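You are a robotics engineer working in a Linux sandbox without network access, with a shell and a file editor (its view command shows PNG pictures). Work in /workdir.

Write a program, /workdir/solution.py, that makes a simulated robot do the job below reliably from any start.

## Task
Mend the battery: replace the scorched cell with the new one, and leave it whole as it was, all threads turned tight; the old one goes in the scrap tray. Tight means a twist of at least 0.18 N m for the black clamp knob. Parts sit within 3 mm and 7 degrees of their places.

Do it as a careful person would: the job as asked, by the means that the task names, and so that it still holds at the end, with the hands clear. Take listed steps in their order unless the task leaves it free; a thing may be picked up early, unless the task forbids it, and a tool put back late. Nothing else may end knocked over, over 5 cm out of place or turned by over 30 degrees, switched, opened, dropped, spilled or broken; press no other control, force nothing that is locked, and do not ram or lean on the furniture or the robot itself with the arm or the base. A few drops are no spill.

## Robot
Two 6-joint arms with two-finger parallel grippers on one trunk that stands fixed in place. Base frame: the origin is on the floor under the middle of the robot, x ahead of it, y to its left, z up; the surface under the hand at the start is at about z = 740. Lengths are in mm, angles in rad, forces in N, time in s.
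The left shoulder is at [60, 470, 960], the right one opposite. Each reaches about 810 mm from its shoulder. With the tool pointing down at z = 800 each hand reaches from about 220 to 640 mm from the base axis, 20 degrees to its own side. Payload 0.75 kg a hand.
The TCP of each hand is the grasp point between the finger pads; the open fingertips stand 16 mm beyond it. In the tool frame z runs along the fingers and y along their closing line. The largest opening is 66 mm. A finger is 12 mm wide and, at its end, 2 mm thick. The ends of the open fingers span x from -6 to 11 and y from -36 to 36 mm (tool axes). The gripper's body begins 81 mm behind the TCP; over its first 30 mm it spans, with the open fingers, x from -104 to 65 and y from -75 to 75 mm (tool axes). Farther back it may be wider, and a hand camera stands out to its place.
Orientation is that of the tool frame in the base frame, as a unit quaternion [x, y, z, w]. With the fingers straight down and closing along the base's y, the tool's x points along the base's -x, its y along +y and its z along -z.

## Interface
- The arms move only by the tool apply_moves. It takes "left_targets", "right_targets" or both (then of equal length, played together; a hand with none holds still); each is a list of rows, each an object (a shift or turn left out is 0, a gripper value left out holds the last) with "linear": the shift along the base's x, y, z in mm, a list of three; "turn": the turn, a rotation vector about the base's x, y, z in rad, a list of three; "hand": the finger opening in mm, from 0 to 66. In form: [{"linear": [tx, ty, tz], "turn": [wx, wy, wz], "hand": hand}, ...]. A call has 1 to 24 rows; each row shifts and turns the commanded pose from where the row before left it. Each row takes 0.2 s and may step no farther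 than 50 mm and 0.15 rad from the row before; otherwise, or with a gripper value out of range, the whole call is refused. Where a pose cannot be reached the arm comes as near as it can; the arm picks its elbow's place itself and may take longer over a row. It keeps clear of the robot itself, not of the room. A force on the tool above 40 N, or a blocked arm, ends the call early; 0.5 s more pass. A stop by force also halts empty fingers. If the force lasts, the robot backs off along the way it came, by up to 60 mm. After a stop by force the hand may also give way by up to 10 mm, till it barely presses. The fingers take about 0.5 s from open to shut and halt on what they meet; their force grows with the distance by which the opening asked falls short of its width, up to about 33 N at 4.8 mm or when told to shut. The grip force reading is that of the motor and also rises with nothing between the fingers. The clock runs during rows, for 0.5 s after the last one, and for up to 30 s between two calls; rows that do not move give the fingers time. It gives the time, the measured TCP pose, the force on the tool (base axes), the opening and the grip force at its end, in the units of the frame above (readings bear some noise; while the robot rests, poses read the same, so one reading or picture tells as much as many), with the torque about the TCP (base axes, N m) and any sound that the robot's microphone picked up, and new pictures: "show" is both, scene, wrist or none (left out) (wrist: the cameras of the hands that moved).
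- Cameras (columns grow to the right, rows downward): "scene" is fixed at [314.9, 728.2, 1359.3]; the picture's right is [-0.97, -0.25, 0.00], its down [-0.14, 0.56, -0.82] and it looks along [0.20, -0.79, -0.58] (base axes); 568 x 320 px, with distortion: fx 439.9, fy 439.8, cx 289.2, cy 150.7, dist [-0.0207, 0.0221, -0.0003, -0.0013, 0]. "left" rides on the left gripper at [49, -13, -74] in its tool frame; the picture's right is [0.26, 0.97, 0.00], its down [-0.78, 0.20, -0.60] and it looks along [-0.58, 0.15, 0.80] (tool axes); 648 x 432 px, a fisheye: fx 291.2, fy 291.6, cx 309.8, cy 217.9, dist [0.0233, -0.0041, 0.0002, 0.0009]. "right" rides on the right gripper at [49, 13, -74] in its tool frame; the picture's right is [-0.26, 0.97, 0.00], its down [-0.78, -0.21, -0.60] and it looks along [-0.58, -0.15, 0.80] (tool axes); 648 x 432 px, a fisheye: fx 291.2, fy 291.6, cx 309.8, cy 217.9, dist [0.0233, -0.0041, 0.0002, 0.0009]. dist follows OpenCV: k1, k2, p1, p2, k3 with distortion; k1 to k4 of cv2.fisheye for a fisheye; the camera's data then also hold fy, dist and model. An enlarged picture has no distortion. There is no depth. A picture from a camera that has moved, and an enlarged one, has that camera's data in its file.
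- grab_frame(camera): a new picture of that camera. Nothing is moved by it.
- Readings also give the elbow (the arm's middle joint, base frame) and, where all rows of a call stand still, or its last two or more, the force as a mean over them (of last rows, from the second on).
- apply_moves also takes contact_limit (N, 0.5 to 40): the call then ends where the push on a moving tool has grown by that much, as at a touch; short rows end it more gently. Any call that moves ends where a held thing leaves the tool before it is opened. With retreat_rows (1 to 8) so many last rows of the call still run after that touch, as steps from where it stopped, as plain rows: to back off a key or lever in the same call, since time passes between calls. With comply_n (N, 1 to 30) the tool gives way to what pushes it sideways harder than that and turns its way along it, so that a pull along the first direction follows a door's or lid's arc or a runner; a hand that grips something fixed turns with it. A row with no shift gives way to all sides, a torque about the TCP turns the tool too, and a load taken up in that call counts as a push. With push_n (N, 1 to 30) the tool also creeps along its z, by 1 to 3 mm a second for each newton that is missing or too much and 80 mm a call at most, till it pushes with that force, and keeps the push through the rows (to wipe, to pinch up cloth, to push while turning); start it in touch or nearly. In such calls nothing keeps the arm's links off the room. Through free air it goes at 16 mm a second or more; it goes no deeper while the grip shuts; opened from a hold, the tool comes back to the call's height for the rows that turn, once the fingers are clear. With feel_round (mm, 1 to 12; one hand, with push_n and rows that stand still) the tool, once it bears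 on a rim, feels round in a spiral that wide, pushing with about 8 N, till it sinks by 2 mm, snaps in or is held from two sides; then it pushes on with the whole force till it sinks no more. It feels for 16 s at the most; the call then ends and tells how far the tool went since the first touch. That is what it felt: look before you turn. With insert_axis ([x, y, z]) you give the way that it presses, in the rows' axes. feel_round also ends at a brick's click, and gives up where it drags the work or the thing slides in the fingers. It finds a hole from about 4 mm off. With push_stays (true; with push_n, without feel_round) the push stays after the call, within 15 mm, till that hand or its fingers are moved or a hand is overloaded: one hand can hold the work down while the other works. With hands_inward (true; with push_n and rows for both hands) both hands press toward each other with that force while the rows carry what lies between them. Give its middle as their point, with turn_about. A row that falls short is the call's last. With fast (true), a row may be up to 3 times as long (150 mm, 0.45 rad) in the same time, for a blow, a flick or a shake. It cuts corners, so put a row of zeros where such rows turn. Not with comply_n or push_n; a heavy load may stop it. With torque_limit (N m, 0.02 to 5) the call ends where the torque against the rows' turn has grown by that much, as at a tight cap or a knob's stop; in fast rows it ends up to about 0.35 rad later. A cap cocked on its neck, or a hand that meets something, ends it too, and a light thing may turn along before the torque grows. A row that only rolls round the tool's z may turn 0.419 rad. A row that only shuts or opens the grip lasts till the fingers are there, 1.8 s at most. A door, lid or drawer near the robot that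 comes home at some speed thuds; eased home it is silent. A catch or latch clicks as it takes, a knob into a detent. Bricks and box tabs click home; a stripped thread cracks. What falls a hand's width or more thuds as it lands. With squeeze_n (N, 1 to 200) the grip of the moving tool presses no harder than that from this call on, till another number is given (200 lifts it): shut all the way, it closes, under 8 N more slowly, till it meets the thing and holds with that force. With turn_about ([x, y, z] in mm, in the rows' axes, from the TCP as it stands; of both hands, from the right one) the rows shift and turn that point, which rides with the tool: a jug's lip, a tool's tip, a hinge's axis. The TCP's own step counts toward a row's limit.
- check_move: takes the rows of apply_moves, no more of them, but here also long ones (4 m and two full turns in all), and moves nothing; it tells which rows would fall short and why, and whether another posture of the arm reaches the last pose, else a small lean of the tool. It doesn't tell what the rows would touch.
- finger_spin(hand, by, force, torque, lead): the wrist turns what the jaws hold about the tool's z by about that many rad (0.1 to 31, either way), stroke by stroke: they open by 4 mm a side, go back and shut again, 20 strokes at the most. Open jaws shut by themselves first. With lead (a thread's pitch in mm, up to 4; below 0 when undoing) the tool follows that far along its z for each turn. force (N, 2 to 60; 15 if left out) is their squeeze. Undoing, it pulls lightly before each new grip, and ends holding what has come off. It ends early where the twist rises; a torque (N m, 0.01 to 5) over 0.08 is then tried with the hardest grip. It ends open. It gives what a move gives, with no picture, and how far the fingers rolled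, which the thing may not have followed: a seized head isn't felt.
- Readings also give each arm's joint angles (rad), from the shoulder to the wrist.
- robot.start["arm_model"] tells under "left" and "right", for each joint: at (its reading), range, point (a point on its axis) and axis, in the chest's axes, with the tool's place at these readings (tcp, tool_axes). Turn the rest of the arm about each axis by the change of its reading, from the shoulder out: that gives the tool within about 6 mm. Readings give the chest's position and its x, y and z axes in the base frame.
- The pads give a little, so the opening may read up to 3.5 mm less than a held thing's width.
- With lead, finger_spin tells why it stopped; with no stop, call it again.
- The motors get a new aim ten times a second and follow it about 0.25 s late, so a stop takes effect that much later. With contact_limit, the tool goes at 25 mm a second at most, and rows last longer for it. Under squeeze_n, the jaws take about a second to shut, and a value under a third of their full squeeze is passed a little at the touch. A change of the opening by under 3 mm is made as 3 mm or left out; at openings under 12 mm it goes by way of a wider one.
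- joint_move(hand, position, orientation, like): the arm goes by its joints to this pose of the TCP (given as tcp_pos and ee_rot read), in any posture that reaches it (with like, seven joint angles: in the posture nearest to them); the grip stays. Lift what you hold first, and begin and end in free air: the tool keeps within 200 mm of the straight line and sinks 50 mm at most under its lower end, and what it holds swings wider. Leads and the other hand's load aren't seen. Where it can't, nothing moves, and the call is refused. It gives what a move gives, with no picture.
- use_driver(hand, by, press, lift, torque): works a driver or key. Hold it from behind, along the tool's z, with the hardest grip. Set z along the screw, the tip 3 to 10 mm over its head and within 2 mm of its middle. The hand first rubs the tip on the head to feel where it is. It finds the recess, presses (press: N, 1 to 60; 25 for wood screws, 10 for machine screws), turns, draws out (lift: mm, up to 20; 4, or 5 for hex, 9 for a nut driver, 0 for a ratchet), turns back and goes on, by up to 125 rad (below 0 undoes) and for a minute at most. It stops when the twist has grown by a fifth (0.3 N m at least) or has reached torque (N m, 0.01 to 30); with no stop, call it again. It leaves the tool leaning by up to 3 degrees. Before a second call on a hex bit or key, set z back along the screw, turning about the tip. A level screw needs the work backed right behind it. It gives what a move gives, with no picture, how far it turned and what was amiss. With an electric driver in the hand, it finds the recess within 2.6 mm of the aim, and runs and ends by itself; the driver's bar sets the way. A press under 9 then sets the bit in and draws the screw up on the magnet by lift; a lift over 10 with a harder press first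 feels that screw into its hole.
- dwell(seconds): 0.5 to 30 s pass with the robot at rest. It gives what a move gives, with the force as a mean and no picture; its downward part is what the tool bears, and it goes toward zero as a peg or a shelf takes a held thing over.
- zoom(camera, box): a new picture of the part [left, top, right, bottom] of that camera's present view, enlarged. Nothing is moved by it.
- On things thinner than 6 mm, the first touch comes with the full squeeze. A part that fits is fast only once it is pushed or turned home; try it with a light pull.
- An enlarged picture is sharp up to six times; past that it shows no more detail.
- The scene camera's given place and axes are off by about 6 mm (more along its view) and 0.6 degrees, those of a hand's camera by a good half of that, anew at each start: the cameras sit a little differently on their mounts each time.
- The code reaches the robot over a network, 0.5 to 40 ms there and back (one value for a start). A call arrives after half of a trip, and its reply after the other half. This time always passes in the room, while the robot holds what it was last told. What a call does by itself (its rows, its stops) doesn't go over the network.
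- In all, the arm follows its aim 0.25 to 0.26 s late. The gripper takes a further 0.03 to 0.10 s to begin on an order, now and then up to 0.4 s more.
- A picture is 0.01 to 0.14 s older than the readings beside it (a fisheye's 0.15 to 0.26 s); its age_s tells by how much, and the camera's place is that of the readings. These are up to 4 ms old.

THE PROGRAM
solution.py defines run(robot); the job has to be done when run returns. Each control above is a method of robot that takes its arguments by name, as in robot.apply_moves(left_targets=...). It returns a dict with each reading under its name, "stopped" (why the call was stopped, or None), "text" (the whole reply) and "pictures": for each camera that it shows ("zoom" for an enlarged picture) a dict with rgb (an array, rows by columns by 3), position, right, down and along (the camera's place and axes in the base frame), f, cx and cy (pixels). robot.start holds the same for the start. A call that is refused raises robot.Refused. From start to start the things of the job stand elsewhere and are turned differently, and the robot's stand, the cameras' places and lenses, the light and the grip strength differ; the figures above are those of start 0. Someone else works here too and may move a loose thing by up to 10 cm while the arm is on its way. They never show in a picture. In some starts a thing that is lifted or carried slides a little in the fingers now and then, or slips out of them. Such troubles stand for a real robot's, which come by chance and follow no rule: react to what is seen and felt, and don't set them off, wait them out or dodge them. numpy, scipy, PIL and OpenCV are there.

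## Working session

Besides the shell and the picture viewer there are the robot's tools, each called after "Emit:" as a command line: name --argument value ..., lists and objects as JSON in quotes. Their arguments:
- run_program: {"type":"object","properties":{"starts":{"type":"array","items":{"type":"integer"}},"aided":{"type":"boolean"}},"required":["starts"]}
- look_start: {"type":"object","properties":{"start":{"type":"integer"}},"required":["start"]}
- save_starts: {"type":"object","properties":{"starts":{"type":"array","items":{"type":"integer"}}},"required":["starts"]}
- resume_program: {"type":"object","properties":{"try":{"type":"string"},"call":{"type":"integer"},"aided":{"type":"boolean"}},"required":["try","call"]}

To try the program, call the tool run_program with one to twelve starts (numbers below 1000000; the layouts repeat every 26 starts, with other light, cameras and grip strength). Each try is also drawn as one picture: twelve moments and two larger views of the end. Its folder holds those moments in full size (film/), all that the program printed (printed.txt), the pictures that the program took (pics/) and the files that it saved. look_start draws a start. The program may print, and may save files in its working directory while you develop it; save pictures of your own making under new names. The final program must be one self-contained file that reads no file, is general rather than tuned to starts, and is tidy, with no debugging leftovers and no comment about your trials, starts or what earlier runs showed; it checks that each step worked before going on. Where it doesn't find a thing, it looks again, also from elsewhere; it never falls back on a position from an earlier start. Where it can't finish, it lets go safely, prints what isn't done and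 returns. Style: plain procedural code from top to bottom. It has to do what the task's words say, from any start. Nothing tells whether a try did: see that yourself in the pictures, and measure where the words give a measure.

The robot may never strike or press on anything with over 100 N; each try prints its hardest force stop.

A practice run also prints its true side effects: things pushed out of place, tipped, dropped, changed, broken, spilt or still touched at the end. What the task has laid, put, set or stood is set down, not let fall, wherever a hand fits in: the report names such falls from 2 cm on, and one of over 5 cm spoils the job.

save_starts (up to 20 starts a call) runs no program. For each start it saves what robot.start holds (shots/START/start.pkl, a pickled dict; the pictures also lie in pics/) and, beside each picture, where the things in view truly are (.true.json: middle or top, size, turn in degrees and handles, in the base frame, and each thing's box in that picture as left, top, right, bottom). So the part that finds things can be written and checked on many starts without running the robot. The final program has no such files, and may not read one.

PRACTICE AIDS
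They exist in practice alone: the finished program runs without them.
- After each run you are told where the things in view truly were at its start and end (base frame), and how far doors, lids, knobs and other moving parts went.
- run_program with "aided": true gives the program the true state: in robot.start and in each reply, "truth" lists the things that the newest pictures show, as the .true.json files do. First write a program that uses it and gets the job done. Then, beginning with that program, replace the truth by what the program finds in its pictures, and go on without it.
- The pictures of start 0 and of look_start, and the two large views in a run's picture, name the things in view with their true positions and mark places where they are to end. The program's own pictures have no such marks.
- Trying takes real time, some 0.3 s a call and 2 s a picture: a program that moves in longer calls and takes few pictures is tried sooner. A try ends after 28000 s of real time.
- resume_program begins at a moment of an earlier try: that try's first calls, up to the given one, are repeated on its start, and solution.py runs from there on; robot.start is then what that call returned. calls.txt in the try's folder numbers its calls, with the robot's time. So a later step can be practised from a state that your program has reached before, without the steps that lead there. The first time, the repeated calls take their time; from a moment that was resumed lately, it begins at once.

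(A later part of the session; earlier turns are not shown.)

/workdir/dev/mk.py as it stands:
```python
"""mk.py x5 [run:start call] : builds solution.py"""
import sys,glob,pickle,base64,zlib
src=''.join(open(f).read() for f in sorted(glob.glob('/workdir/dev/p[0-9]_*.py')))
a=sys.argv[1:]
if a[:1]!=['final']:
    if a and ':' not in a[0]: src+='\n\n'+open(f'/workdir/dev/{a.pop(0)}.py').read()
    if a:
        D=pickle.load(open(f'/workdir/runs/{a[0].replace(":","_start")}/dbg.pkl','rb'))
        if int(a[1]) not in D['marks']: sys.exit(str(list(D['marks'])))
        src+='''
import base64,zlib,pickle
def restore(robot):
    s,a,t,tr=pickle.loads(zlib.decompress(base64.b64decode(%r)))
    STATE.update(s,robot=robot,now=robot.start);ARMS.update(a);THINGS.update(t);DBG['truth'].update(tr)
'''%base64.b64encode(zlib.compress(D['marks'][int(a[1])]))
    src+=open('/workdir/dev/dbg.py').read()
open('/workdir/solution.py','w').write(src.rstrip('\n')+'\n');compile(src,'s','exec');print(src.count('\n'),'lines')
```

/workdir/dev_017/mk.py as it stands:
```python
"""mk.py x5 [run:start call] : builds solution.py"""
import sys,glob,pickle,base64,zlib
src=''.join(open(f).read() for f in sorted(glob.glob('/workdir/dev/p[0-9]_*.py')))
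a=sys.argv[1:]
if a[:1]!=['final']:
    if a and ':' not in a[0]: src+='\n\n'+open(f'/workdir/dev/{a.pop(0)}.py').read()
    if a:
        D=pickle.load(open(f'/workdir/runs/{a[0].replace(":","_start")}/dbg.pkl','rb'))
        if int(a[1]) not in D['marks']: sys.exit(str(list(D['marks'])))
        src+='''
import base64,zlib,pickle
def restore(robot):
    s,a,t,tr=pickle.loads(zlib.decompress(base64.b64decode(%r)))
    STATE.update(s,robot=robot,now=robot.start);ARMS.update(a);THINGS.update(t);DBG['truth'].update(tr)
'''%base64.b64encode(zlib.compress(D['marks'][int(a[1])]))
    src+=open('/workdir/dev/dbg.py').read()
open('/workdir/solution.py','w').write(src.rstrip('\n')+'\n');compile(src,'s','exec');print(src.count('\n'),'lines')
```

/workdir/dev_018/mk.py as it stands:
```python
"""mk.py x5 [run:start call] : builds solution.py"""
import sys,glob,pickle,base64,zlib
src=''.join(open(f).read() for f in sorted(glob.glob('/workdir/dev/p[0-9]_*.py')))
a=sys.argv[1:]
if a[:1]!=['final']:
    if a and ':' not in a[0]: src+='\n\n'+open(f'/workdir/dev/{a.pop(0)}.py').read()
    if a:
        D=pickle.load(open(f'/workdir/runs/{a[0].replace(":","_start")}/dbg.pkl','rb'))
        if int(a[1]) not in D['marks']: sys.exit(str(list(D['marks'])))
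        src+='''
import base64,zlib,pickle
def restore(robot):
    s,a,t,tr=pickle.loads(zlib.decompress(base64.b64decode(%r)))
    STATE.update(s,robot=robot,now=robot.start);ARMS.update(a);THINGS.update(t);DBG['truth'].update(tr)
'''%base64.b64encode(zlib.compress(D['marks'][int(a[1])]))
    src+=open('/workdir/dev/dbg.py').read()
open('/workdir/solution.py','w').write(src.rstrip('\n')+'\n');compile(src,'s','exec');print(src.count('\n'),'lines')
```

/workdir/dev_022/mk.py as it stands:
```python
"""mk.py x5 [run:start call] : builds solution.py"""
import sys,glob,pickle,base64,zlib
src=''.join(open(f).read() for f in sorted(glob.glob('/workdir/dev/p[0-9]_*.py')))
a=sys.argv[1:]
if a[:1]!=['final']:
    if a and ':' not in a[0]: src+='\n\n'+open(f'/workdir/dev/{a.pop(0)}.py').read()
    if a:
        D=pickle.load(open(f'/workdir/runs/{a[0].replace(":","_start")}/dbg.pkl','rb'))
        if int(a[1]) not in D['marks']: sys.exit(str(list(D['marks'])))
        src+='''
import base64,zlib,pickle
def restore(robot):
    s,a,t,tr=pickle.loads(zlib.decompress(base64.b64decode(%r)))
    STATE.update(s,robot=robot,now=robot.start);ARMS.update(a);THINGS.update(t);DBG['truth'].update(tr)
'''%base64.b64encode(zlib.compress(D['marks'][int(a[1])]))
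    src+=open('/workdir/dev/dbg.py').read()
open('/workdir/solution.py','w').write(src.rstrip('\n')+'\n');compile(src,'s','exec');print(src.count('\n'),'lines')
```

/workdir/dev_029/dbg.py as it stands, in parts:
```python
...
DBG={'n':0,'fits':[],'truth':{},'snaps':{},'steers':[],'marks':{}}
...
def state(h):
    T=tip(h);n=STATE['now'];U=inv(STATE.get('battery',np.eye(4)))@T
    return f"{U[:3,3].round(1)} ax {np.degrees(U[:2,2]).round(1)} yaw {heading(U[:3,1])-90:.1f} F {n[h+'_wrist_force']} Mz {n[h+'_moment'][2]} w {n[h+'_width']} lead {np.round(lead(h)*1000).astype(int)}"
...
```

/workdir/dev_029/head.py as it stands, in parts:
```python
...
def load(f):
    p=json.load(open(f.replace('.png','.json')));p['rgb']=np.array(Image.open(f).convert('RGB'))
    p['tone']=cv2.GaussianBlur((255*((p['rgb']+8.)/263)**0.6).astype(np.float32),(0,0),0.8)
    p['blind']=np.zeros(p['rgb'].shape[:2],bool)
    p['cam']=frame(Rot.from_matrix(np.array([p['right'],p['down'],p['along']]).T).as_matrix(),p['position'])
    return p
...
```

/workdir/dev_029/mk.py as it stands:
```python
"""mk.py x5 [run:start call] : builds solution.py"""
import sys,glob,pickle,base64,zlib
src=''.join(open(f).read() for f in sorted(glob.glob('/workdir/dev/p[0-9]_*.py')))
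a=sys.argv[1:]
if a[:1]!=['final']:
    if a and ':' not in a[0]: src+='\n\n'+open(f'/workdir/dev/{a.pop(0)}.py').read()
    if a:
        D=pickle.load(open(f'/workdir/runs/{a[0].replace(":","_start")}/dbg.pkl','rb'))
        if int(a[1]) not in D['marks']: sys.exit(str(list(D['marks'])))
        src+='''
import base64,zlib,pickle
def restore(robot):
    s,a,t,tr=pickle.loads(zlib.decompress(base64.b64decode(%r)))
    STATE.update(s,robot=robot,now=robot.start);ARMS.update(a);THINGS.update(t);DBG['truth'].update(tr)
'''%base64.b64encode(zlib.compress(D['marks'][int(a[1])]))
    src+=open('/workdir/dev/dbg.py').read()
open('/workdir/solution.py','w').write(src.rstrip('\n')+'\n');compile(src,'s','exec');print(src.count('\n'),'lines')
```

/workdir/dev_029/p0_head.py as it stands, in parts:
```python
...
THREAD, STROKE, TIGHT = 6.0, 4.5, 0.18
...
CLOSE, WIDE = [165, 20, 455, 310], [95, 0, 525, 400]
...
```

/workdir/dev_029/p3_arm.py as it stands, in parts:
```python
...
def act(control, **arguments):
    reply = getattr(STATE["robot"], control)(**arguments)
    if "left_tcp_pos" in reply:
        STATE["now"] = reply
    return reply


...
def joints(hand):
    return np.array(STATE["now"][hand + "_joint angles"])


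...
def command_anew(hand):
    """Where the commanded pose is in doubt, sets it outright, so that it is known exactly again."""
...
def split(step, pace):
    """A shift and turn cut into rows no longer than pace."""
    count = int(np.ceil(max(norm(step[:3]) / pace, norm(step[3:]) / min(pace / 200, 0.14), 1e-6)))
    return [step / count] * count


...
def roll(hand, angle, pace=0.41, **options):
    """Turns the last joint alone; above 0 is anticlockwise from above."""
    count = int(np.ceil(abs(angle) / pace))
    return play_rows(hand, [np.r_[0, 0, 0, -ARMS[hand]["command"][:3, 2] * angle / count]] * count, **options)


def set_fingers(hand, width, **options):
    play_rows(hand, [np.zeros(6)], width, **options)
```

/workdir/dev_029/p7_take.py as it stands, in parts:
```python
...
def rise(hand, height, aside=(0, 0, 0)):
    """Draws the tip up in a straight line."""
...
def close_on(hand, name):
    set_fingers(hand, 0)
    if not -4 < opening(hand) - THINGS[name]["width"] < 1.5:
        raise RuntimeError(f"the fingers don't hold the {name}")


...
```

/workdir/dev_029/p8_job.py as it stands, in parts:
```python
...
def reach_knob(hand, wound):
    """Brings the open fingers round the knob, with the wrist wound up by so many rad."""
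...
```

```bash
cd /workdir && sed -n '224,345p' runs/031_start79/printed.txt | sed 's/  */ /g;s/\[ /[/g' | cut -c1-190 | grep -v '^ fit'; python3 dev/show.py 031:79 n132 n156 n163 n167 n183 n243 s540
```

```text
>> lift_knob ['left'] call 117 t 174.8 real 240
 close_on ['knob'] 117+1 -> [-1.2 -0.5 112.7] ax [0.3 -0.7] yaw -174.0 F [4.1, -4.2, 0.3] Mz 0.07 w 26.1 lead [-4 -31 -4 0 0 0]
 roll [2.25] 118+1 -> [-0.6 0.3 113.2] ax [0.6 -0.5] yaw -46.0 F [-3.3, 3.2, 0.7] Mz -0.09 w 26.1 lead [-3 -28 -8 -6 2 -16]
 close_on ['knob'] 119+1 -> [-0.8 0.2 113.2] ax [0.5 -0.7] yaw -45.6 F [4.2, -4.9, 0.8] Mz -0.08 w 26.1 lead [-4 -25 -13 -2 6 -10]
 lid_level [] 120+1 -> 810.62 [-1.3 0.6 90.5] ax [-0.7 0.8] yaw -46.0 F [4.2, -4.9, 0.8] Mz -0.08 w 26.1 lead [-4 -25 -13 -2 6 -10]
 st 122 T [0. 0. 7.] [0. 0. 0.] > [0.1 0.3 -0.8] lead [-3 -36 -20 -4 5 1] slack [-3 -15 -8] Fz -3.3
 rise [7] 121+1 -> [-1.6 0.4 98.3] ax [-0.7 0.7] yaw -45.6 F [0.5, 0.1, -3.3] Mz -0.01 w 26.1 lead [-3 -36 -20 -4 5 1]
 lid_level [] 122+1 -> 809.78 [-1.7 0.4 98.5] ax [-0.8 0.9] yaw -45.6 F [0.5, 0.1, -3.3] Mz -0.01 w 26.1 lead [-3 -36 -20 -4 5 1]
 sight_battery [] 123+1 -> [-2.2 0.1 99. ] ax [-0.9 0.9] yaw -45.5 F [0.5, 0.1, -3.3] Mz -0.01 w 26.1 lead [-3 -36 -20 -4 5 1]
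 error [0.51 -0.18 0.98] [-0.17 -0.21 0.21] grip [1.04 -0.06 22.53] [0.46 0.15]
!! fake slip knob 125 [-2. -1. 111.]
Mishap: the knob has slipped out of the fingers.
>> recover ['left', 'knob'] call 127 t 185.5 real 258
 st 129 T [0. 0. 40.] [0. -3.4 0. ] > [0.4 -0.1 2.5] lead [-2 -50 13 -2 -14 -3] slack [-2 -15 3] Fz 0.4
 rise [40] 128+1 -> [-1.3 -2.3 173. ] ax [3. -2.9] yaw -45.2 F [8.7, -7.3, 0.4] Mz -0.05 w 8.1 lead [-2 -50 13 -2 -14 -3]
 travel [66] 129+2 -> [-16.7 13.5 140.1] ax [9.7 -9.5] yaw -44.8 F [5.5, -6.1, -2.0] Mz -0.06 w 65.7 lead [4 -41 4 -1 -12 0]
 sight_battery [] 132+1 -> [-16.7 14.3 139.7] ax [9.5 -9.5] yaw -44.8 F [5.5, -6.1, -2.0] Mz -0.06 w 65.7 lead [4 -41 4 -1 -12 0]
 error [0.6 0.57 0.6 ] [-0.17 -0.04 0.21] grip [0. 0. 0.] [0. 0.]
 is_seated ['knob'] 131+2 -> True [-16.7 14.3 139.7] ax [9.5 -9.5] yaw -44.8 F [5.5, -6.1, -2.0] Mz -0.06 w 65.7 lead [4 -41 4 -1 -12 0]
>> remove_knob ['left'] call 133 t 191.8 real 268
 travel [39] 133+1 -> [-0.6 -0.5 153.9] ax [1.8 -1.9] yaw -173.2 F [-8.7, 8.8, -1.0] Mz 0.06 w 38.7 lead [1 -20 6 2 -14 6]
 sight_battery [] 134+1 -> [0.3 -0.9 153.4] ax [1.6 -1.9] yaw -173.3 F [-8.7, 8.8, -1.0] Mz 0.06 w 38.7 lead [1 -20 6 2 -14 6]
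 error [1.49 0.13 0.16] [-0.13 0.15 0.16] grip [0. 0. 0.] [0. 0.]
 st 136 T [-0.8 0.4 -24.4] [0.2 1.5 -0.2] > [1.1 -0.3 5.7] lead [0 -1 -25 1 12 4] slack [0 15 2] Fz 1.8
 st 137 - [1.1 -0.3 5.7] [-0.1 0. 0.1] > [-1.1 -0.6 1.1] lead [5 -20 -1 0 -6 6] slack [5 15 -6] Fz -0.4
 go_exactly [2, 3] 135+2 -> [1.3 -0.3 127.9] ax [0.3 -0.1] yaw -173.9 F [-9.3, 9.2, -0.4] Mz 0.05 w 38.7 lead [5 -20 -1 0 -6 6]
 sight_battery [] 137+1 -> [0.8 -0.1 128. ] ax [0.4 -0.1] yaw -173.8 F [-9.3, 9.2, -0.4] Mz 0.05 w 38.7 lead [5 -20 -1 0 -6 6]
 error [0.99 0.42 0.28] [-0.08 0.05 0.18] grip [0. 0. 0.] [0. 0.]
 knob_height [] 137+1 -> 6.25 [0.8 -0.1 128. ] ax [0.4 -0.1] yaw -173.8 F [-9.3, 9.2, -0.4] Mz 0.05 w 38.7 lead [5 -20 -1 0 -6 6]
 st 139 - [-0.6 -0.5 -15.7] [-0.2 0. 0.3] > [0. 1. -5.9] lead [-4 -21 2 0 -4 -3] slack [-4 -10 8] Fz 1.7
 st 140 - [0. 1. -5.9] [-0.2 0.2 0.2] > [0.7 0.1 -0.2] lead [6 -16 -9 0 1 7] slack [6 -3 7] Fz 0.4
 go_exactly [0.9, 1.5] 138+2 -> [-0.6 0.4 112.4] ax [0.5 -0.2] yaw -173.7 F [2.8, -3.7, 0.4] Mz 0.1 w 38.7 lead [6 -16 -9 0 1 7]
 close_on ['knob'] 140+1 -> [-0.3 0.6 111.8] ax [0.6 -0.3] yaw -173.6 F [7.4, -8.3, 5.4] Mz 0.08 w 26.4 lead [5 -12 -19 0 10 7]
 roll [4.5, 0.41] 141+1 -> [-1.4 -2.9 112.7] ax [0.6 -0.5] yaw 82.8 F [-2.9, 1.8, 1.3] Mz -0.31 w 25.4 lead [10 -23 7 2 -2 -13]
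 roll [-4.5] 143+1 -> [-0.1 3.1 109.3] ax [0.1 0.2] yaw -173.3 F [-5.9, 5.4, -1.3] Mz 0.04 w 39.4 lead [2 -21 -9 -1 -3 10]
 stroke [4.5] 133+11 -> (False, 0.31) [-0.1 3.1 109.3] ax [0.1 0.2] yaw -173.3 F [-5.9, 5.4, -1.3] Mz 0.04 w 39.4 lead [2 -21 -9 -1 -3 10]
 sight_battery [] 144+1 -> [0. 2.8 109.7] ax [0.4 0.3] yaw -173.6 F [-5.9, 5.4, -1.3] Mz 0.04 w 39.4 lead [2 -21 -9 -1 -3 10]
 error [1.14 0.08 0.66] [-0.01 -0.2 -0.14] grip [0. 0. 0.] [0. 0.]
 knob_height [] 144+1 -> 6.2 [0. 2.8 109.7] ax [0.4 0.3] yaw -173.6 F [-5.9, 5.4, -1.3] Mz 0.04 w 39.4 lead [2 -21 -9 -1 -3 10]
 st 146 - [1.9 -2. 2.5] [-0.5 -0.3 0.1] > [-0.3 1. 0.6] lead [-3 -15 -4 -3 -9 -6] slack [-3 15 -6] Fz 0.1
 st 147 - [-0.3 1. 0.6] [-0.6 -0. 0.7] > [-1.1 -0.4 1. ] lead [5 -23 5 -3 -12 2] slack [5 15 -7] Fz -0.5
 st 148 - [-1.1 -0.4 1. ] [-0.6 -0. 0.8] > [-0.8 -0.4 -0.5] lead [3 -29 11 -3 -13 0] slack [3 7 -7] Fz -0.5
 st 149 - [-0.8 -0.4 -0.5] [-0.6 -0.2 0.8] > [-0.8 -0.5 -2.7] lead [2 -31 15 0 -16 1] slack [2 2 -6] Fz -0.1
 st 150 - [-0.8 -0.5 -2.7] [-0.4 -0.2 0.7] > [1.2 -0.5 1.4] lead [-6 -41 14 -1 -12 -8] slack [-6 -14 6] Fz -0.9
 st 151 - [1.2 -0.5 1.4] [-0.5 -0.6 0.8] > [0.5 0.8 1.3] lead [-5 -26 -1 -1 -9 -7] slack [-5 8 -6] Fz -0.3
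 go_exactly [0.9, 1.5] 145+6 -> [-0.8 -0.2 110.9] ax [0.3 0.4] yaw -174.3 F [-0.4, 1.3, -0.3] Mz -0.03 w 39.4 lead [-5 -26 -1 -1 -9 -7]
 close_on ['knob'] 151+1 -> [-0.8 -0.3 110.8] ax [0.3 0.3] yaw -174.3 F [2.3, -0.8, 0.3] Mz -0.09 w 26.4 lead [-5 -24 -5 0 -5 -7]
 roll [4.5, 0.41] 152+1 -> [-3.1 -6.6 112.1] ax [0.8 -0.2] yaw 82.7 F [-0.4, 0.1, 1.6] Mz -0.1 w 22.2 lead [5 -23 -1 0 4 -13]
 roll [-4.5] 154+1 -> [-3.2 -4.2 110. ] ax [0.5 0.1] yaw -173.8 F [-0.2, -0.4, 0.1] Mz 0.07 w 39.3 lead [2 -24 -6 1 1 8]
 stroke [4.5] 145+10 -> (False, 0.1) [-3.2 -4.2 110. ] ax [0.5 0.1] yaw -173.8 F [-0.2, -0.4, 0.1] Mz 0.07 w 39.3 lead [2 -24 -6 1 1 8]
 sight_battery [] 155+1 -> [-3.4 -3.7 110.3] ax [0.2 0.1] yaw -173.5 F [-0.2, -0.4, 0.1] Mz 0.07 w 39.3 lead [2 -24 -6 1 1 8]
 error [0.86 0.55 0.87] [-0.03 0.03 0.11] grip [0. 0. 0.] [0. 0.]
 knob_height [] 155+1 -> 6.2 [-3.4 -3.7 110.3] ax [0.2 0.1] yaw -173.5 F [-0.2, -0.4, 0.1] Mz 0.07 w 39.3 lead [2 -24 -6 1 1 8]
>> lift_knob ['left'] call 156 t 227.8 real 310
 st 157 - [-0.2 5.1 1.9] [-0.2 -0.2 0. ] > [-0. 0. 0.5] lead [6 -17 -19 0 4 6] slack [6 12 -8] Fz -1.9
 go_exactly [0.9, 1.5] 156+1 -> [-0. -0. 111.7] ax [0.2 0.2] yaw -173.9 F [-6.5, 6.5, -1.9] Mz 0.07 w 39.3 lead [6 -17 -19 0 4 6]
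 close_on ['knob'] 157+1 -> [0.6 -0.2 113.2] ax [0.1 0.3] yaw -174.1 F [-9.9, 10.1, -0.9] Mz 0.04 w 26.4 lead [5 -29 9 0 -15 2]
 # 159 apply_moves stopped in row 6 (left hand): the held thing left the tool; the commanded pose is now the measured one []
Mishap: the left arm was stopped: stopped in row 6 (left hand): the held thing left the tool; the commanded pose is now the measured one.
>> recover ['left', 'knob'] call 159 t 233.0 real 315
 st 161 T [0. 0. 40.] [0. -2.9 -0. ] > [-2.1 0.4 -1.2] lead [-3 -32 22 -2 -11 -2] slack [-3 -15 1] Fz -1.1
 rise [40] 160+1 -> [5.2 10.1 159.9] ax [1.6 -0.6] yaw -45.1 F [5.5, -4.9, -1.1] Mz -0.02 w 8.1 lead [-3 -32 22 -2 -11 -2]
>> remove_knob ['left'] call 161 t 236.7 real 318
 # 162 apply_moves None ['left hand out of reach, approached as far as the arm can: row 18 (row 18: the arm is stretched; short by 3.0 mm and 0.14 rad)']
 travel [39] 161+2 -> [2.3 0.4 151.4] ax [2. -2.] yaw -172.9 F [3.0, -4.3, -0.3] Mz 0.08 w 39.0 lead [-3 -26 -1 1 2 9]
 sight_battery [] 163+1 -> [-15.9 10.9 154.6] ax [3.1 -1.6] yaw -173.1 F [3.0, -4.3, -0.3] Mz 0.08 w 39.0 lead [-3 -26 -1 1 2 9]
 error [-17.05 11.4 4.08] [0.31 -1.1 -0.06] grip [0. 0. 0.] [0. 0.]
 st 165 T [18.9 3.5 -22.4] [-1. -4.1 -0.5] > [5.6 -0.9 4.9] lead [5 -10 -15 -2 -3 6] slack [5 15 -4] Fz -0.5
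 st 166 T [5.5 -1. 4.9] [0.2 -1.3 -0.2] > [-1.4 -1.9 -0.1] lead [-4 -23 6 -2 -16 5] slack [-4 15 -1] Fz 0.1
 st 167 - [-1.4 -1.9 -0.1] [-0.3 0. 0. ] > [-1.3 1.5 -0.3] lead [-4 -25 3 -1 -12 1] slack [-4 14 -5] Fz 0.3
 go_exactly [2, 3] 164+3 -> [-0.1 -2. 132.5] ax [5.4 -5.1] yaw -174.0 F [-6.2, 6.4, 0.3] Mz 0.0 w 39.0 lead [-4 -25 3 -1 -12 1]
 sight_battery [] 167+1 -> [8.5 -2.5 126. ] ax [9.1 -9.9] yaw -173.3 F [-6.2, 6.4, 0.3] Mz 0.0 w 39.0 lead [-4 -25 3 -1 -12 1]
 error [-8.44 10.69 -2.38] [-4.8 -4.55 1.18] grip [0. 0. 0.] [0. 0.]
 knob_height [] 167+1 -> 6.42 [8.5 -2.5 126. ] ax [9.1 -9.9] yaw -173.3 F [-6.2, 6.4, 0.3] Mz 0.0 w 39.0 lead [-4 -25 3 -1 -12 1]
 st 169 T [-7.8 -4.1 -13.6] [0.9 2.5 -0.9] > [1. 1.2 -0.5] lead [-4 -11 -7 -1 1 0] slack [-4 15 6] Fz 0.8
 st 170 - [0.9 1.2 -0.5] [-0.1 0.2 0.4] > [-1. 0.9 -1.2] lead [7 -5 -29 -1 9 9] slack [6 15 -6] Fz -0.1
 st 171 - [-1. 0.9 -1.2] [-0.1 -0.3 0.6] > [-0.7 -0.9 -1. ] lead [6 -21 -10 -2 5 8] slack [6 -1 8] Fz 1.0
 st 172 - [-0.7 -0.9 -1. ] [-0.2 -0.4 0.6] > [0.4 1.2 -0.9] lead [-3 -26 -4 -2 -2 -2] slack [-3 -5 7] Fz -0.7
 st 173 - [0.4 1.2 -0.9] [-0.2 -0.7 0.6] > [-0.5 0.6 -1. ] lead [7 -26 7 -2 -10 8] slack [6 11 8] Fz 0.9
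 go_exactly [0.9, 1.5] 168+5 -> [-0.1 -0.8 113.5] ax [7.5 -7.2] yaw -174.6 F [-1.6, 0.7, 0.9] Mz 0.07 w 39.0 lead [7 -26 7 -2 -10 8]
 close_on ['knob'] 173+1 -> [1. 1.7 113.5] ax [7.4 -7. ] yaw -174.5 F [-1.7, 0.9, 2.9] Mz 0.02 w 27.0 lead [3 -24 4 -3 -13 6]
 roll [4.5, 0.41] 174+1 -> [-1.9 1.4 115.3] ax [6.9 -7.1] yaw 83.0 F [-0.1, -0.8, 3.9] Mz -0.02 w 27.0 lead [5 -16 -7 2 -16 -13]
 roll [-4.5] 176+1 -> [0.8 0. 115.5] ax [7.5 -7.5] yaw -174.4 F [-8.6, 7.8, -0.4] Mz 0.02 w 39.0 lead [4 -20 2 1 -8 9]
 stroke [4.5] 161+16 -> (False, 0.02) [0.8 0. 115.5] ax [7.5 -7.5] yaw -174.4 F [-8.6, 7.8, -0.4] Mz 0.02 w 39.0 lead [4 -20 2 1 -8 9]
 sight_battery [] 177+1 -> [-0.6 0.1 114. ] ax [8.7 -7.8] yaw -174.8 F [-8.6, 7.8, -0.4] Mz 0.02 w 39.0 lead [4 -20 2 1 -8 9]
 error [-9.88 10.83 -3.87] [-5.21 -5.77 0.93] grip [0. 0. 0.] [0. 0.]
 knob_height [] 177+1 -> 6.44 [-0.6 0.1 114. ] ax [8.7 -7.8] yaw -174.8 F [-8.6, 7.8, -0.4] Mz 0.02 w 39.0 lead [4 -20 2 1 -8 9]
 close_on ['knob'] 178+1 -> [0.1 1.2 113.7] ax [8.6 -7.8] yaw -174.9 F [1.1, -1.8, 5.1] Mz -0.01 w 27.4 lead [1 -20 0 2 -8 4]
 roll [4.5, 0.41] 179+1 -> [-1.4 2.2 113.9] ax [8.3 -7.5] yaw 83.2 F [-8.2, 7.8, 0.2] Mz -0.1 w 26.5 lead [2 -16 -7 1 -12 -9]
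 roll [-4.5] 181+1 -> [0.4 1. 112.6] ax [8.8 -7.9] yaw -174.6 F [-0.7, 0.1, 0.1] Mz 0.02 w 39.5 lead [1 -15 -13 0 5 11]
 stroke [4.5] 178+4 -> (False, 0.1) [0.4 1. 112.6] ax [8.8 -7.9] yaw -174.6 F [-0.7, 0.1, 0.1] Mz 0.02 w 39.5 lead [1 -15 -13 0 5 11]
 sight_battery [] 182+1 -> [0.4 0.5 111.8] ax [8.9 -8. ] yaw -174.7 F [-0.7, 0.1, 0.1] Mz 0.02 w 39.5 lead [1 -15 -13 0 5 11]
 error [-9.84 10.33 -4.67] [-5.31 -5.91 0.8 ] grip [0. 0. 0.] [0. 0.]
 knob_height [] 182+1 -> 6.29 [0.4 0.5 111.8] ax [8.9 -8. ] yaw -174.7 F [-0.7, 0.1, 0.1] Mz 0.02 w 39.5 lead [1 -15 -13 0 5 11]
>> lift_knob ['left'] call 183 t 270.8 real 358
 travel [39] 183+1 -> [-0.6 -1. 142.5] ax [10. -9.9] yaw -174.6 F [6.8, -6.9, -1.7] Mz -0.03 w 39.5 lead [2 -48 12 -1 -7 -2]Traceback (most recent call last):
  File "/workdir/dev/show.py", line 25, in <module>
    if a[0]=='n': ims.append(overlay(picture(D,int(a[1:])),None,None,None,a));continue
                                     ~~~~~~~^^^^^^^^^^^^^^
  File "/workdir/dev/show.py", line 9, in picture
    p=dict(D['snaps'][n]);p['rgb']=cv2.imdecode(p['png'],1);p['n']=n
           ~~~~~~~~~~^^^
KeyError: 163
```

```bash
cd /workdir && cat > dev/an31.py <<'E'
import re,glob,sys
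import numpy as np
for f in sum([sorted(glob.glob(f'/workdir/runs/{r}_start*/printed.txt')) for r in sys.argv[1:]],[]):
    L=[l for l in open(f).read().split('\n') if re.match(r"  (close_on|roll)|>> (lift_knob|remove_lid)|Mishap|!! fake",l)]
    out=[];prev=None
    for l in L:
        if l.startswith('>> remove_lid'): break
        if l.startswith('>> lift'): out.append('L');continue
        if l.startswith(('Mishap','!!')): out.append('!');continue
        m=re.search(r'-> .*?\[(.*?)\] ax.*Mz (\S+) w (\S+)',l);p=np.array(m[1].split(),float)
        if l.startswith('  close_on'): prev=p;continue
        if float(m[3])<30: out.append(f"{float(m[3])-26:.1f}/{abs(float(m[2]))*100:.0f}/{np.linalg.norm(p[:2]):.0f}")
    print(f.split('/')[3][1:].replace('_start',':'),' '.join(out[5:]))
E
python3 dev/an31.py 019 030 031
```

```text
19:37 -0.2/9/1 0.2/9/1 0.2/10/1 0.2/4/2 0.2/6/0
19:39 0.0/12/1 0.3/8/1 0.3/7/1 0.3/5/1 0.3/3/0
19:46 0.2/11/11 0.6/7/12 0.2/13/12 0.2/16/9
19:47 0.3/7/0 0.2/10/1 0.2/8/1 0.5/6/1 0.0/9/1
19:48 0.2/7/2 0.2/12/1 0.4/11/1 0.4/9/1 0.0/8/2
19:49 0.2/7/1 0.2/8/1 0.2/8/1 0.2/10/1
19:50 0.4/9/1 0.1/7/1 0.1/8/1 0.4/2/1 0.1/3/1
19:51 0.2/9/1 0.2/11/1 0.2/10/1 0.2/10/0 -0.1/9/0
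19:52 0.3/11/0 0.3/12/2 0.3/8/1 0.3/10/2 0.3/8/2 0.3/9/0
19:54 0.1/13/2 -0.3/9/1 0.1/8/0 0.4/7/0 0.1/5/2
19:56 0.3/11/1 0.0/10/1 0.0/11/1 0.5/7/1 0.3/4/2 0.3/7/1 0.3/10/2
19:57 0.5/9/0 0.2/7/1 0.0/9/1 0.0/12/1 0.5/7/1 0.2/5/1 0.2/5/0
30:60 0.2/8/1 -0.1/8/1 -0.1/6/0 0.5/9/1 0.2/5/1 L 0.2/2/0
30:61 0.2/7/0 0.1/11/0 -0.1/12/1 0.4/6/0 0.2/3/0 L 0.2/48/1
30:62 0.1/8/1 0.1/8/2 -0.3/10/1 0.5/7/1 0.1/8/2 L 0.1/10/1
30:63 -0.1/12/1 -0.1/10/0 0.2/8/0 0.2/7/0 0.2/9/1 L 0.2/7/0
30:64 0.2/11/0 -0.2/12/1 0.2/11/1 0.5/11/1 0.2/10/1 L 0.2/5/0
30:65 -0.1/8/2 0.2/8/1 0.2/7/0 0.2/3/0 0.2/3/1 L 0.2/4/1
30:66 0.4/8/2 0.4/11/1 0.4/9/1 0.4/8/1 0.4/1/1 L 0.0/6/0
30:67 0.3/12/1 0.3/11/0 0.3/7/0 0.3/5/0 0.3/8/1 L 0.0/5/1
30:68 -0.1/13/1 -0.1/10/1 0.2/12/1 0.2/11/1 0.2/8/1 L 0.2/9/1
30:69 0.0/8/1 0.3/6/1 0.3/5/1 0.3/4/1 0.3/9/1 L 0.3/6/1
30:70 -0.1/7/1 0.2/7/1 0.2/7/1 0.2/5/1 0.2/9/1 L -0.1/5/1
30:71 0.0/10/1 -0.2/9/1 0.4/10/1 0.4/6/0 0.2/10/1 L 0.2/6/1
31:72 -0.1/6/1 -0.1/12/1 0.3/8/1 0.3/5/0 0.3/9/1 L 0.3/9/2
31:73 0.1/9/0 0.1/9/0 0.1/9/0 0.5/9/0 0.1/2/1 L 0.1/9/1
31:74 0.1/9/2 0.1/10/1 0.4/9/1 0.4/5/1 0.1/10/1 L 0.1/6/0 ! ! -4.6/25/6 0.1/10/3 L -2.2/51/3 ! ! ! !
31:75 0.4/8/0 0.4/12/1 0.4/13/0 0.4/7/0 0.4/6/1 L 0.0/6/1
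31:76 0.2/6/2 0.2/5/1 -0.2/12/1 0.2/5/1 0.2/7/2 L 0.2/5/2
31:77 0.5/11/0 0.3/13/1 0.3/11/1 0.3/8/1 0.0/8/1 L 0.0/7/1
31:78 0.4/8/1 0.2/13/3 0.2/12/1 0.4/7/1 0.1/7/1 L 0.1/7/2 ! !
31:79 0.3/9/1 0.3/11/1 0.4/6/1 0.3/4/1 0.0/3/1 L 0.1/9/1 ! ! -0.6/31/3 -3.8/10/7 L ! 1.0/2/2 0.5/10/3 L 1.0/7/4
31:80 0.3/9/0 0.0/12/1 0.3/9/1 0.4/3/0 0.3/5/1 L 0.3/6/0
31:81 0.0/10/1 0.2/13/1 0.3/8/1 0.4/8/2 0.2/7/2 L 0.2/9/0 ! !
31:82 0.4/9/1 0.0/8/1 0.0/12/1 0.4/9/1 0.4/5/2 L ! ! 0.4/11/3 0.0/7/2 L 0.7/6/3
31:83 0.2/8/1 0.2/9/1 0.2/9/0 0.0/9/0 0.2/7/1 L 0.2/3/0
```

```bash
cd /workdir && python3 - <<'E'
import pickle
for st,lo,hi in ((82,35,160),(79,100,185),(74,100,175)):
    D=pickle.load(open(f'/workdir/runs/031_start{st}/dbg.pkl','rb'))
    print(st,list(D['snaps'][max(D['snaps'])]['truth']))
    for n in sorted(D['snaps']):
        tr=D['snaps'][n]['truth'];t=tr.get('black clamp knob');c=[v for k,v in tr.items() if 'case' in k][0]
        if lo<n<hi: print(n,t['centre'],t['yaw'],t['tilt'],{k:v for k,v in t.items() if k not in('name','centre','size','yaw','tilt')},'| case',c['centre'],c['yaw'],c['tilt'])
E
dev/lg 031:82 '>> lift_knob' 14
```

```text
82 ['green cell', 'new cell', 'blue contact lid', 'black clamp knob', 'scorched cell', 'scrap tray', 'battery case', 'cell stand', 'ball bearing', 'brass contact ring', 'slip ring rotor', 'red blade fuse', 'green terminal plug', 'yellow blade fuse', 'blue blade fuse', 'leaflet', 'orange terminal plug', 'blue spacer', 'slotted pad', 'black relay']
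41 [520.0, 105.0, 833.0] 167.0 0 {'foot_top_z': [825.0, 841.0]} | case [520.0, 105.0, 790.0] -90.0 0
46 [520.0, 105.0, 833.0] 64.0 0 {'foot_top_z': [825.0, 841.0]} | case [520.0, 105.0, 790.0] -90.0 0
55 [520.0, 105.0, 834.0] -39.0 0 {'foot_top_z': [826.0, 842.0]} | case [520.0, 105.0, 790.0] -90.0 0
62 [520.0, 105.0, 835.0] -142.0 0 {'foot_top_z': [827.0, 843.0]} | case [520.0, 105.0, 790.0] -90.0 0
76 [520.0, 105.0, 835.0] 115.0 0 {'foot_top_z': [827.0, 843.0]} | case [520.0, 105.0, 790.0] -90.0 0
85 [520.0, 105.0, 836.0] 12.0 0 {'foot_top_z': [828.0, 844.0]} | case [520.0, 105.0, 790.0] -90.0 0
92 [520.0, 105.0, 837.0] -91.0 0 {'foot_top_z': [829.0, 845.0]} | case [520.0, 105.0, 790.0] -90.0 0
106 [520.0, 105.0, 838.0] 166.0 0 {'foot_top_z': [830.0, 846.0]} | case [520.0, 105.0, 790.0] -90.0 0
112 [520.0, 105.0, 838.0] 64.0 0 {'foot_top_z': [830.0, 846.0]} | case [520.0, 105.0, 790.0] -90.0 0
121 [520.0, 105.0, 838.0] -39.0 0 {'foot_top_z': [830.0, 846.0]} | case [520.0, 105.0, 790.0] -90.0 0
132 [528.0, 98.0, 842.0] -48.0 7 {'foot_top_z': [832.0, 852.0]} | case [524.0, 102.0, 795.0] -90.0 7
137 [527.0, 98.0, 842.0] -48.0 6 {'foot_top_z': [832.0, 852.0]} | case [523.0, 102.0, 795.0] -90.0 6
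147 [527.0, 102.0, 841.0] -149.0 5 {'foot_top_z': [831.0, 850.0]} | case [523.0, 103.0, 794.0] -90.0 5
149 [527.0, 102.0, 841.0] -149.0 5 {'foot_top_z': [831.0, 850.0]} | case [523.0, 103.0, 794.0] -90.0 5
151 [527.0, 102.0, 841.0] -149.0 5 {'foot_top_z': [831.0, 850.0]} | case [523.0, 103.0, 794.0] -90.0 5
157 [528.0, 100.0, 841.0] 109.0 6 {'foot_top_z': [831.0, 851.0]} | case [524.0, 103.0, 794.0] -90.0 6
79 ['green cell', 'new cell', 'blue contact lid', 'black clamp knob', 'scorched cell', 'scrap tray', 'cell stand', 'battery case', 'blue blade fuse', 'green terminal plug', 'red blade fuse', 'leaflet', 'brass contact ring', 'ball bearing', 'yellow blade fuse', 'slotted pad', 'slip ring rotor', 'orange terminal plug', 'blue spacer', 'black relay']
112 [470.0, 55.0, 838.0] 66.0 0 {'foot_top_z': [830.0, 846.0]} | case [470.0, 55.0, 790.0] -90.0 0
117 [470.0, 55.0, 838.0] -37.0 0 {'foot_top_z': [830.0, 846.0]} | case [470.0, 55.0, 790.0] -90.0 0
121 [468.0, 55.0, 838.0] 91.0 1 {'foot_top_z': [830.0, 847.0]} | case [469.0, 55.0, 791.0] -90.0 1
123 [468.0, 55.0, 846.0] 92.0 1 {'foot_top_z': [838.0, 855.0]} | case [470.0, 55.0, 790.0] -90.0 0
124 [468.0, 55.0, 847.0] 92.0 1 {'foot_top_z': [838.0, 855.0]} | case [470.0, 55.0, 790.0] -90.0 0
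132 [470.0, 55.0, 838.0] 98.0 0 {'foot_top_z': [830.0, 846.0]} | case [470.0, 55.0, 790.0] -90.0 0
133 [470.0, 55.0, 838.0] 98.0 0 {'foot_top_z': [830.0, 846.0]} | case [470.0, 55.0, 790.0] -90.0 0
135 [470.0, 55.0, 838.0] 98.0 0 {'foot_top_z': [830.0, 846.0]} | case [470.0, 55.0, 790.0] -90.0 0
138 [470.0, 55.0, 838.0] 98.0 0 {'foot_top_z': [830.0, 846.0]} | case [470.0, 55.0, 790.0] -90.0 0
145 [470.0, 55.0, 838.0] 99.0 0 {'foot_top_z': [830.0, 846.0]} | case [470.0, 55.0, 790.0] -90.0 0
156 [470.0, 55.0, 838.0] 97.0 0 {'foot_top_z': [830.0, 846.0]} | case [470.0, 55.0, 790.0] -90.0 0
164 [478.0, 47.0, 842.0] 79.0 8 {'foot_top_z': [832.0, 853.0]} | case [474.0, 51.0, 795.0] -90.0 8
168 [478.0, 47.0, 842.0] 79.0 8 {'foot_top_z': [832.0, 853.0]} | case [474.0, 51.0, 795.0] -90.0 8
178 [479.0, 46.0, 843.0] -26.0 9 {'foot_top_z': [832.0, 854.0]} | case [474.0, 51.0, 796.0] -90.0 9
183 [479.0, 46.0, 843.0] -127.0 9 {'foot_top_z': [833.0, 853.0]} | case [474.0, 51.0, 796.0] -90.0 9
74 ['green cell', 'new cell', 'blue contact lid', 'black clamp knob', 'scorched cell', 'scrap tray', 'battery case', 'cell stand', 'brass contact ring', 'ball bearing', 'blue blade fuse', 'blue spacer', 'red blade fuse', 'yellow blade fuse', 'green terminal plug', 'slip ring rotor', 'leaflet', 'orange terminal plug']
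107 [470.0, 55.0, 838.0] 64.0 0 {'foot_top_z': [830.0, 846.0]} | case [470.0, 55.0, 790.0] -90.0 0
112 [470.0, 55.0, 838.0] -39.0 0 {'foot_top_z': [830.0, 846.0]} | case [470.0, 55.0, 790.0] -90.0 0
117 [469.0, 55.0, 838.0] 89.0 0 {'foot_top_z': [830.0, 846.0]} | case [470.0, 55.0, 791.0] -90.0 0
119 [471.0, 53.0, 852.0] 90.0 1 {'foot_top_z': [843.0, 860.0]} | case [470.0, 55.0, 790.0] -90.0 0
120 [471.0, 53.0, 852.0] 90.0 1 {'foot_top_z': [844.0, 860.0]} | case [470.0, 55.0, 790.0] -90.0 0
128 [470.0, 55.0, 838.0] 91.0 0 {'foot_top_z': [830.0, 846.0]} | case [470.0, 55.0, 790.0] -90.0 0
129 [470.0, 55.0, 838.0] 91.0 0 {'foot_top_z': [830.0, 846.0]} | case [470.0, 55.0, 790.0] -90.0 0
131 [470.0, 55.0, 838.0] 91.0 0 {'foot_top_z': [830.0, 846.0]} | case [470.0, 55.0, 790.0] -90.0 0
133 [470.0, 55.0, 838.0] 91.0 0 {'foot_top_z': [830.0, 846.0]} | case [470.0, 55.0, 790.0] -90.0 0
140 [470.0, 61.0, 840.0] 48.0 4 {'foot_top_z': [830.0, 849.0]} | case [470.0, 58.0, 793.0] -90.0 4
147 [470.0, 55.0, 838.0] -45.0 0 {'foot_top_z': [830.0, 846.0]} | case [470.0, 55.0, 790.0] -90.0 0
157 [470.0, 55.0, 838.0] -44.0 0 {'foot_top_z': [830.0, 846.0]} | case [470.0, 55.0, 790.0] -90.0 0
159 [470.0, 55.0, 838.0] -44.0 0 {'foot_top_z': [830.0, 846.0]} | case [470.0, 55.0, 790.0] -90.0 0
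>> lift_knob ['left'] call 121 t 178.6 real 241
 go_exactly [0.9, 1.5] 121+2 -> [0.5 -0.5 113.4] ax [0.5 -0.4] yaw -167.6 F [-6.6, 5.5, -0.2] Mz -0.07 w 39.1 lead [-5 -19 -6 1 -6 -8]
 close_on ['knob'] 123+1 -> [0.5 -0.6 113.4] ax [0.7 -0.3] yaw -167.5 F [-4.9, 3.7, 0.2] Mz -0.06 w 26.4 lead [-4 -17 -11 -3 -2 -4]
 # 125 apply_moves stopped in row 6 (left hand): the held thing left the tool; the commanded pose is now the measured one []
Mishap: the left arm was stopped: stopped in row 6 (left hand): the held thing left the tool; the commanded pose is now the measured one.
>> recover ['left', 'knob'] call 125 t 184.8 real 249
 rise [40] 126+1 -> [1.8 8.3 153.3] ax [1.4 -0.3] yaw -38.2 F [1.4, -1.8, -3.7] Mz 0.05 w 8.1 lead [-3 -43 38 -2 -19 -1]
>> remove_knob ['left'] call 127 t 189.2 real 253
 # 128 apply_moves None ['left hand out of reach, approached as far as the arm can: row 17 (row 17: the arm is stretched; short by 3.0 mm and 0.14 rad)']
Mishap: the left arm can't get there.
>> recover ['left', 'knob'] call 128 t 193.2 real 255
>> remove_knob ['left'] call 129 t 194.9 real 257
 travel [39] 129+2 -> [2.8 1.5 160.4] ax [2.9 -2.3] yaw -167.1 F [-1.4, 1.3, 1.8] Mz -0.01 w 39.1 lead [-5 -1 -20 2 10 -2]
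 go_exactly [2, 3] 132+4 -> [-0.4 0.1 130.6] ax [1.7 -1.8] yaw -168.0 F [-5.4, 4.7, -1.4] Mz -0.09 w 39.1 lead [-5 -25 -13 -2 -1 -11]
```

```bash
cd /workdir && cat dev/x8.py | head -30; grep -h -A3 'stroke \[-4.5.*(True' runs/03[01]_start*/printed.txt | grep knob_height | awk '{print $5}' | tr '\n' ' '; grep -h -B0 -A6 'stroke \[-4.5.*(True' runs/03[01]_start*/printed.txt | grep knob_height | awk '{print $5}' | tr '\n' ' '; echo; for f in runs/030_start*/printed.txt; do grep '^  stroke \[4.5' $f | sed 's/.*-> (\(.\)[a-z]*, \([0-9.]*\)).*/\2/' | tr '\n' ' '; echo; done
```

```text
def run(robot):
    restore(robot)
    for a in ARMS.values(): a.setdefault('base',np.eye(4));a['lens']=(291.2,[309.8,217.9],np.array([648,432]));a['calibrated']=a['calibrated'] and 0.95;a['sightings']=[(r,inv(a['mount'])@inv(T)) for r,T in a['sightings']]
    THINGS['knob']['shape']=KNOB
    h='left';paints(look(h,WIDE))
    for name in ('lid','knob','new cell'):
        fetch(name,[(h,0)],h)
        sweep(h,[above(tip(h),110),frame(tip(h)[:3,:3],at(-42,5,108)[:3,3])])
        try: set_fingers(h,66);set_fingers(h,0);set_fingers(h,0)
        except RuntimeError as e: print('!!',e)
        recover(h,name)
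        clear_away(h,name);print('!! done',name,DBG['n'])
0.35 0.67 0.14 0.0 0.72 0.0 1.13 0.3 0.28 0.27 0.78 0.74 0.48 0.82 0.79 0.59 1.27 1.19 0.98 0.8 0.6 
0.04 0.08 0.08 0.05 0.07 0.08 0.08 0.06 0.09 0.05 
0.02 0.06 0.11 0.09 0.1 0.07 0.11 0.12 0.06 0.03 
0.08 0.09 0.08 0.09 0.14 0.08 0.08 0.1 0.07 0.08 
0.1 0.1 0.13 0.09 0.1 0.12 0.1 0.08 0.07 0.09 
0.12 0.14 0.15 0.1 0.08 0.11 0.12 0.11 0.11 0.1 
0.05 0.06 0.08 0.06 0.14 0.08 0.08 0.07 0.03 0.03 
0.1 0.04 0.1 0.08 0.08 0.08 0.11 0.09 0.08 0.01 
0.09 0.08 0.09 0.12 0.09 0.12 0.11 0.07 0.05 0.08 
0.15 0.08 0.07 0.06 0.1 0.13 0.1 0.12 0.11 0.08 
0.09 0.05 0.07 0.07 0.04 0.08 0.06 0.05 0.04 0.09 
0.1 0.09 0.07 0.05 0.06 0.07 0.07 0.07 0.05 0.09 
0.08 0.09 0.15 0.05 0.1 0.1 0.09 0.1 0.06 0.1 
```

```bash
cd /workdir && cat > dev/x11.py <<'E'
def tell(h,what):
    act('zoom',camera=h,box=CLOSE);tr=DBG['truth'];t=tr['black clamp knob'];c=tr['battery case']
    print('!!',what,t['centre'],t['yaw'],t['tilt'],'case',c['centre'],c['yaw'],c['tilt'],'| j',round(np.degrees(joints(h)[6])),state(h)[:100])
def run(robot):
    restore(robot);h='left'
    reach_knob(h,-STROKE/2);close_on(h,'knob');tell(h,'closed')
    for a in (0.4,0.4,-0.4,0.4):
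        roll(h,a);tell(h,f'roll {a}')
    s=roll(h,1.5,0.3,torque_limit=0.1);tell(h,f'limit {s}')
    set_fingers(h,39);tell(h,'open')
    command_anew(h);reach_knob(h,0);close_on(h,'knob');tell(h,'closed')
    rise(h,7);tell(h,'up')
E
python3 dev/mk.py x11 031:79 156
```

```text
1890 lines
```

Emit:
resume_program --try "031_start79" --call 156 --aided true

```text
start 79: the program ran to its end; ended at 250 s after 28 calls; force stops 0; side effects: pk knob is still touched; picture: runs/032_start79/film.png
truly, at the start (base frame, mm): green cell middle [484.0, 69.0, 782.0], turned -90.0 degrees; green cell middle [456.0, 69.0, 782.0], turned -90.0 degrees; new cell middle [426.0, 220.0, 772.0], turned -28.0 degrees; blue contact lid middle [470.0, 55.0, 817.0], turned -90.0 degrees; black clamp knob middle [470.0, 55.0, 832.0], turned -90.0 degrees; scorched cell middle [456.0, 41.0, 782.0], turned -90.0 degrees; scrap top [396.0, -99.0, 744.0], turned -107.0 degrees; scrap tray middle [396.0, -99.0, 754.0], turned -107.0 degrees; cell stand middle [490.0, 195.0, 750.0], turned -90.0 degrees; battery case middle [470.0, 55.0, 790.0], turned -90.0 degrees; blue blade fuse middle [468.0, 376.0, 758.0], turned -90.0 degrees; green terminal plug middle [520.0, 376.0, 757.0], turned -90.0 degrees; red blade fuse middle [468.0, 428.0, 758.0], turned -90.0 degrees; leaflet middle [661.0, 73.0, 873.0], turned -97.0 degrees; brass contact ring middle [520.0, -270.0, 744.0], turned -90.0 degrees
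truly, at the end (base frame, mm): green cell middle [484.0, 69.0, 782.0], turned -90.0 degrees; green cell middle [484.0, 41.0, 782.0], turned -91.0 degrees; green cell middle [456.0, 69.0, 782.0], turned -90.0 degrees; new cell middle [426.0, 220.0, 772.0], turned -28.0 degrees; blue contact lid middle [470.0, 55.0, 817.0], turned -90.0 degrees; black clamp knob middle [470.0, 52.0, 853.0], turned -175.0 degrees; scorched cell middle [456.0, 41.0, 782.0], turned -91.0 degrees; scrap top [396.0, -99.0, 744.0], turned -107.0 degrees; battery case middle [470.0, 55.0, 790.0], turned -90.0 degrees; cell stand middle [490.0, 195.0, 750.0], turned -90.0 degrees; leaflet middle [661.0, 73.0, 873.0], turned -97.0 degrees; scrap tray middle [396.0, -99.0, 754.0], turned -107.0 degrees; ball bearing middle [485.0, -335.0, 745.0], turned -90.0 degrees; blue blade fuse middle [468.0, 376.0, 758.0], turned -90.0 degrees; green terminal plug middle [520.0, 376.0, 757.0], turned -90.0 degrees; ball bearing middle [485.0, -405.0, 745.0], turned -90.0 degrees
```

```bash
cd /workdir && grep '^!!' runs/032_start79/printed.txt | sed 's/  */ /g' | cut -c1-250
```

```text
!! closed [470.0, 54.0, 838.0] 97.0 1 case [470.0, 54.0, 791.0] -90.0 1 | j -130 [ -0.2 -0.6 111.5] ax [0.4 0.1] yaw -173.9 F [-4.1, 5.7, 0.8] Mz -0.02 w 26.4 lead [ -4 -12 -21 -2
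!! roll 0.4 [470.0, 54.0, 838.0] 100.0 1 case [470.0, 55.0, 791.0] -89.0 1 | j -108 [ -0.1 -0.4 111.6] ax [0.3 0.2] yaw -152.0 F [-8.2, 9.9, -0.6] Mz -0.3 w 26.3 lead [ -4 -18 -8 -3
!! roll 0.4 [470.0, 54.0, 838.0] 100.0 1 case [470.0, 55.0, 791.0] -89.0 1 | j -85 [ -0.6 -0.6 111.2] ax [0.3 0.2] yaw -129.2 F [7.0, -5.3, 6.0] Mz -0.44 w 26.3 lead [ -3 -15 -16 -3
!! roll -0.4 [470.0, 54.0, 838.0] 78.0 1 case [470.0, 55.0, 791.0] -90.0 1 | j -106 [ -0.5 -0.9 111.3] ax [0.4 0.2] yaw -150.1 F [-2.8, 2.9, 0.6] Mz 0.06 w 26.3 lead [ -3 -15 -15 -2 
!! roll 0.4 [470.0, 54.0, 838.0] 100.0 0 case [470.0, 55.0, 791.0] -90.0 0 | j -85 [ -0.3 -0.9 111.1] ax [0.4 0.1] yaw -128.6 F [2.0, -1.9, 1.9] Mz -0.05 w 26.3 lead [ -3 -16 -14 -2
!! limit None [470.0, 54.0, 840.0] -174.0 0 case [470.0, 55.0, 791.0] -90.0 0 | j 1 [ 0.3 -0.7 112.8] ax [0.4 0.2] yaw -42.6 F [1.0, 1.5, 1.0] Mz -0.05 w 26.3 lead [ -4 -18 -5 -4 
!! open [470.0, 55.0, 838.0] -177.0 0 case [470.0, 55.0, 790.0] -90.0 0 | j 2 [ -0.4 -1.6 111.4] ax [ 0.3 -0.1] yaw -42.1 F [4.1, -3.9, 0.8] Mz -0.02 w 39.3 lead [ -4 -16 -14 
!! closed [470.0, 54.0, 840.0] -175.0 0 case [470.0, 55.0, 790.0] -90.0 0 | j -1 [ -0.1 -0.5 114.7] ax [ 0.4 -0.3] yaw -44.2 F [-4.9, 5.6, 0.3] Mz 0.02 w 26.3 lead [ -5 -31 -3 -1
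!! up [470.0, 52.0, 853.0] -175.0 1 case [470.0, 55.0, 790.0] -90.0 0 | j 0 [ 0.1 -2.7 127.4] ax [ 1.1 -0.9] yaw -44.3 F [11.4, -10.7, -0.8] Mz -0.02 w 26.3 lead [ -2 -45 4
```

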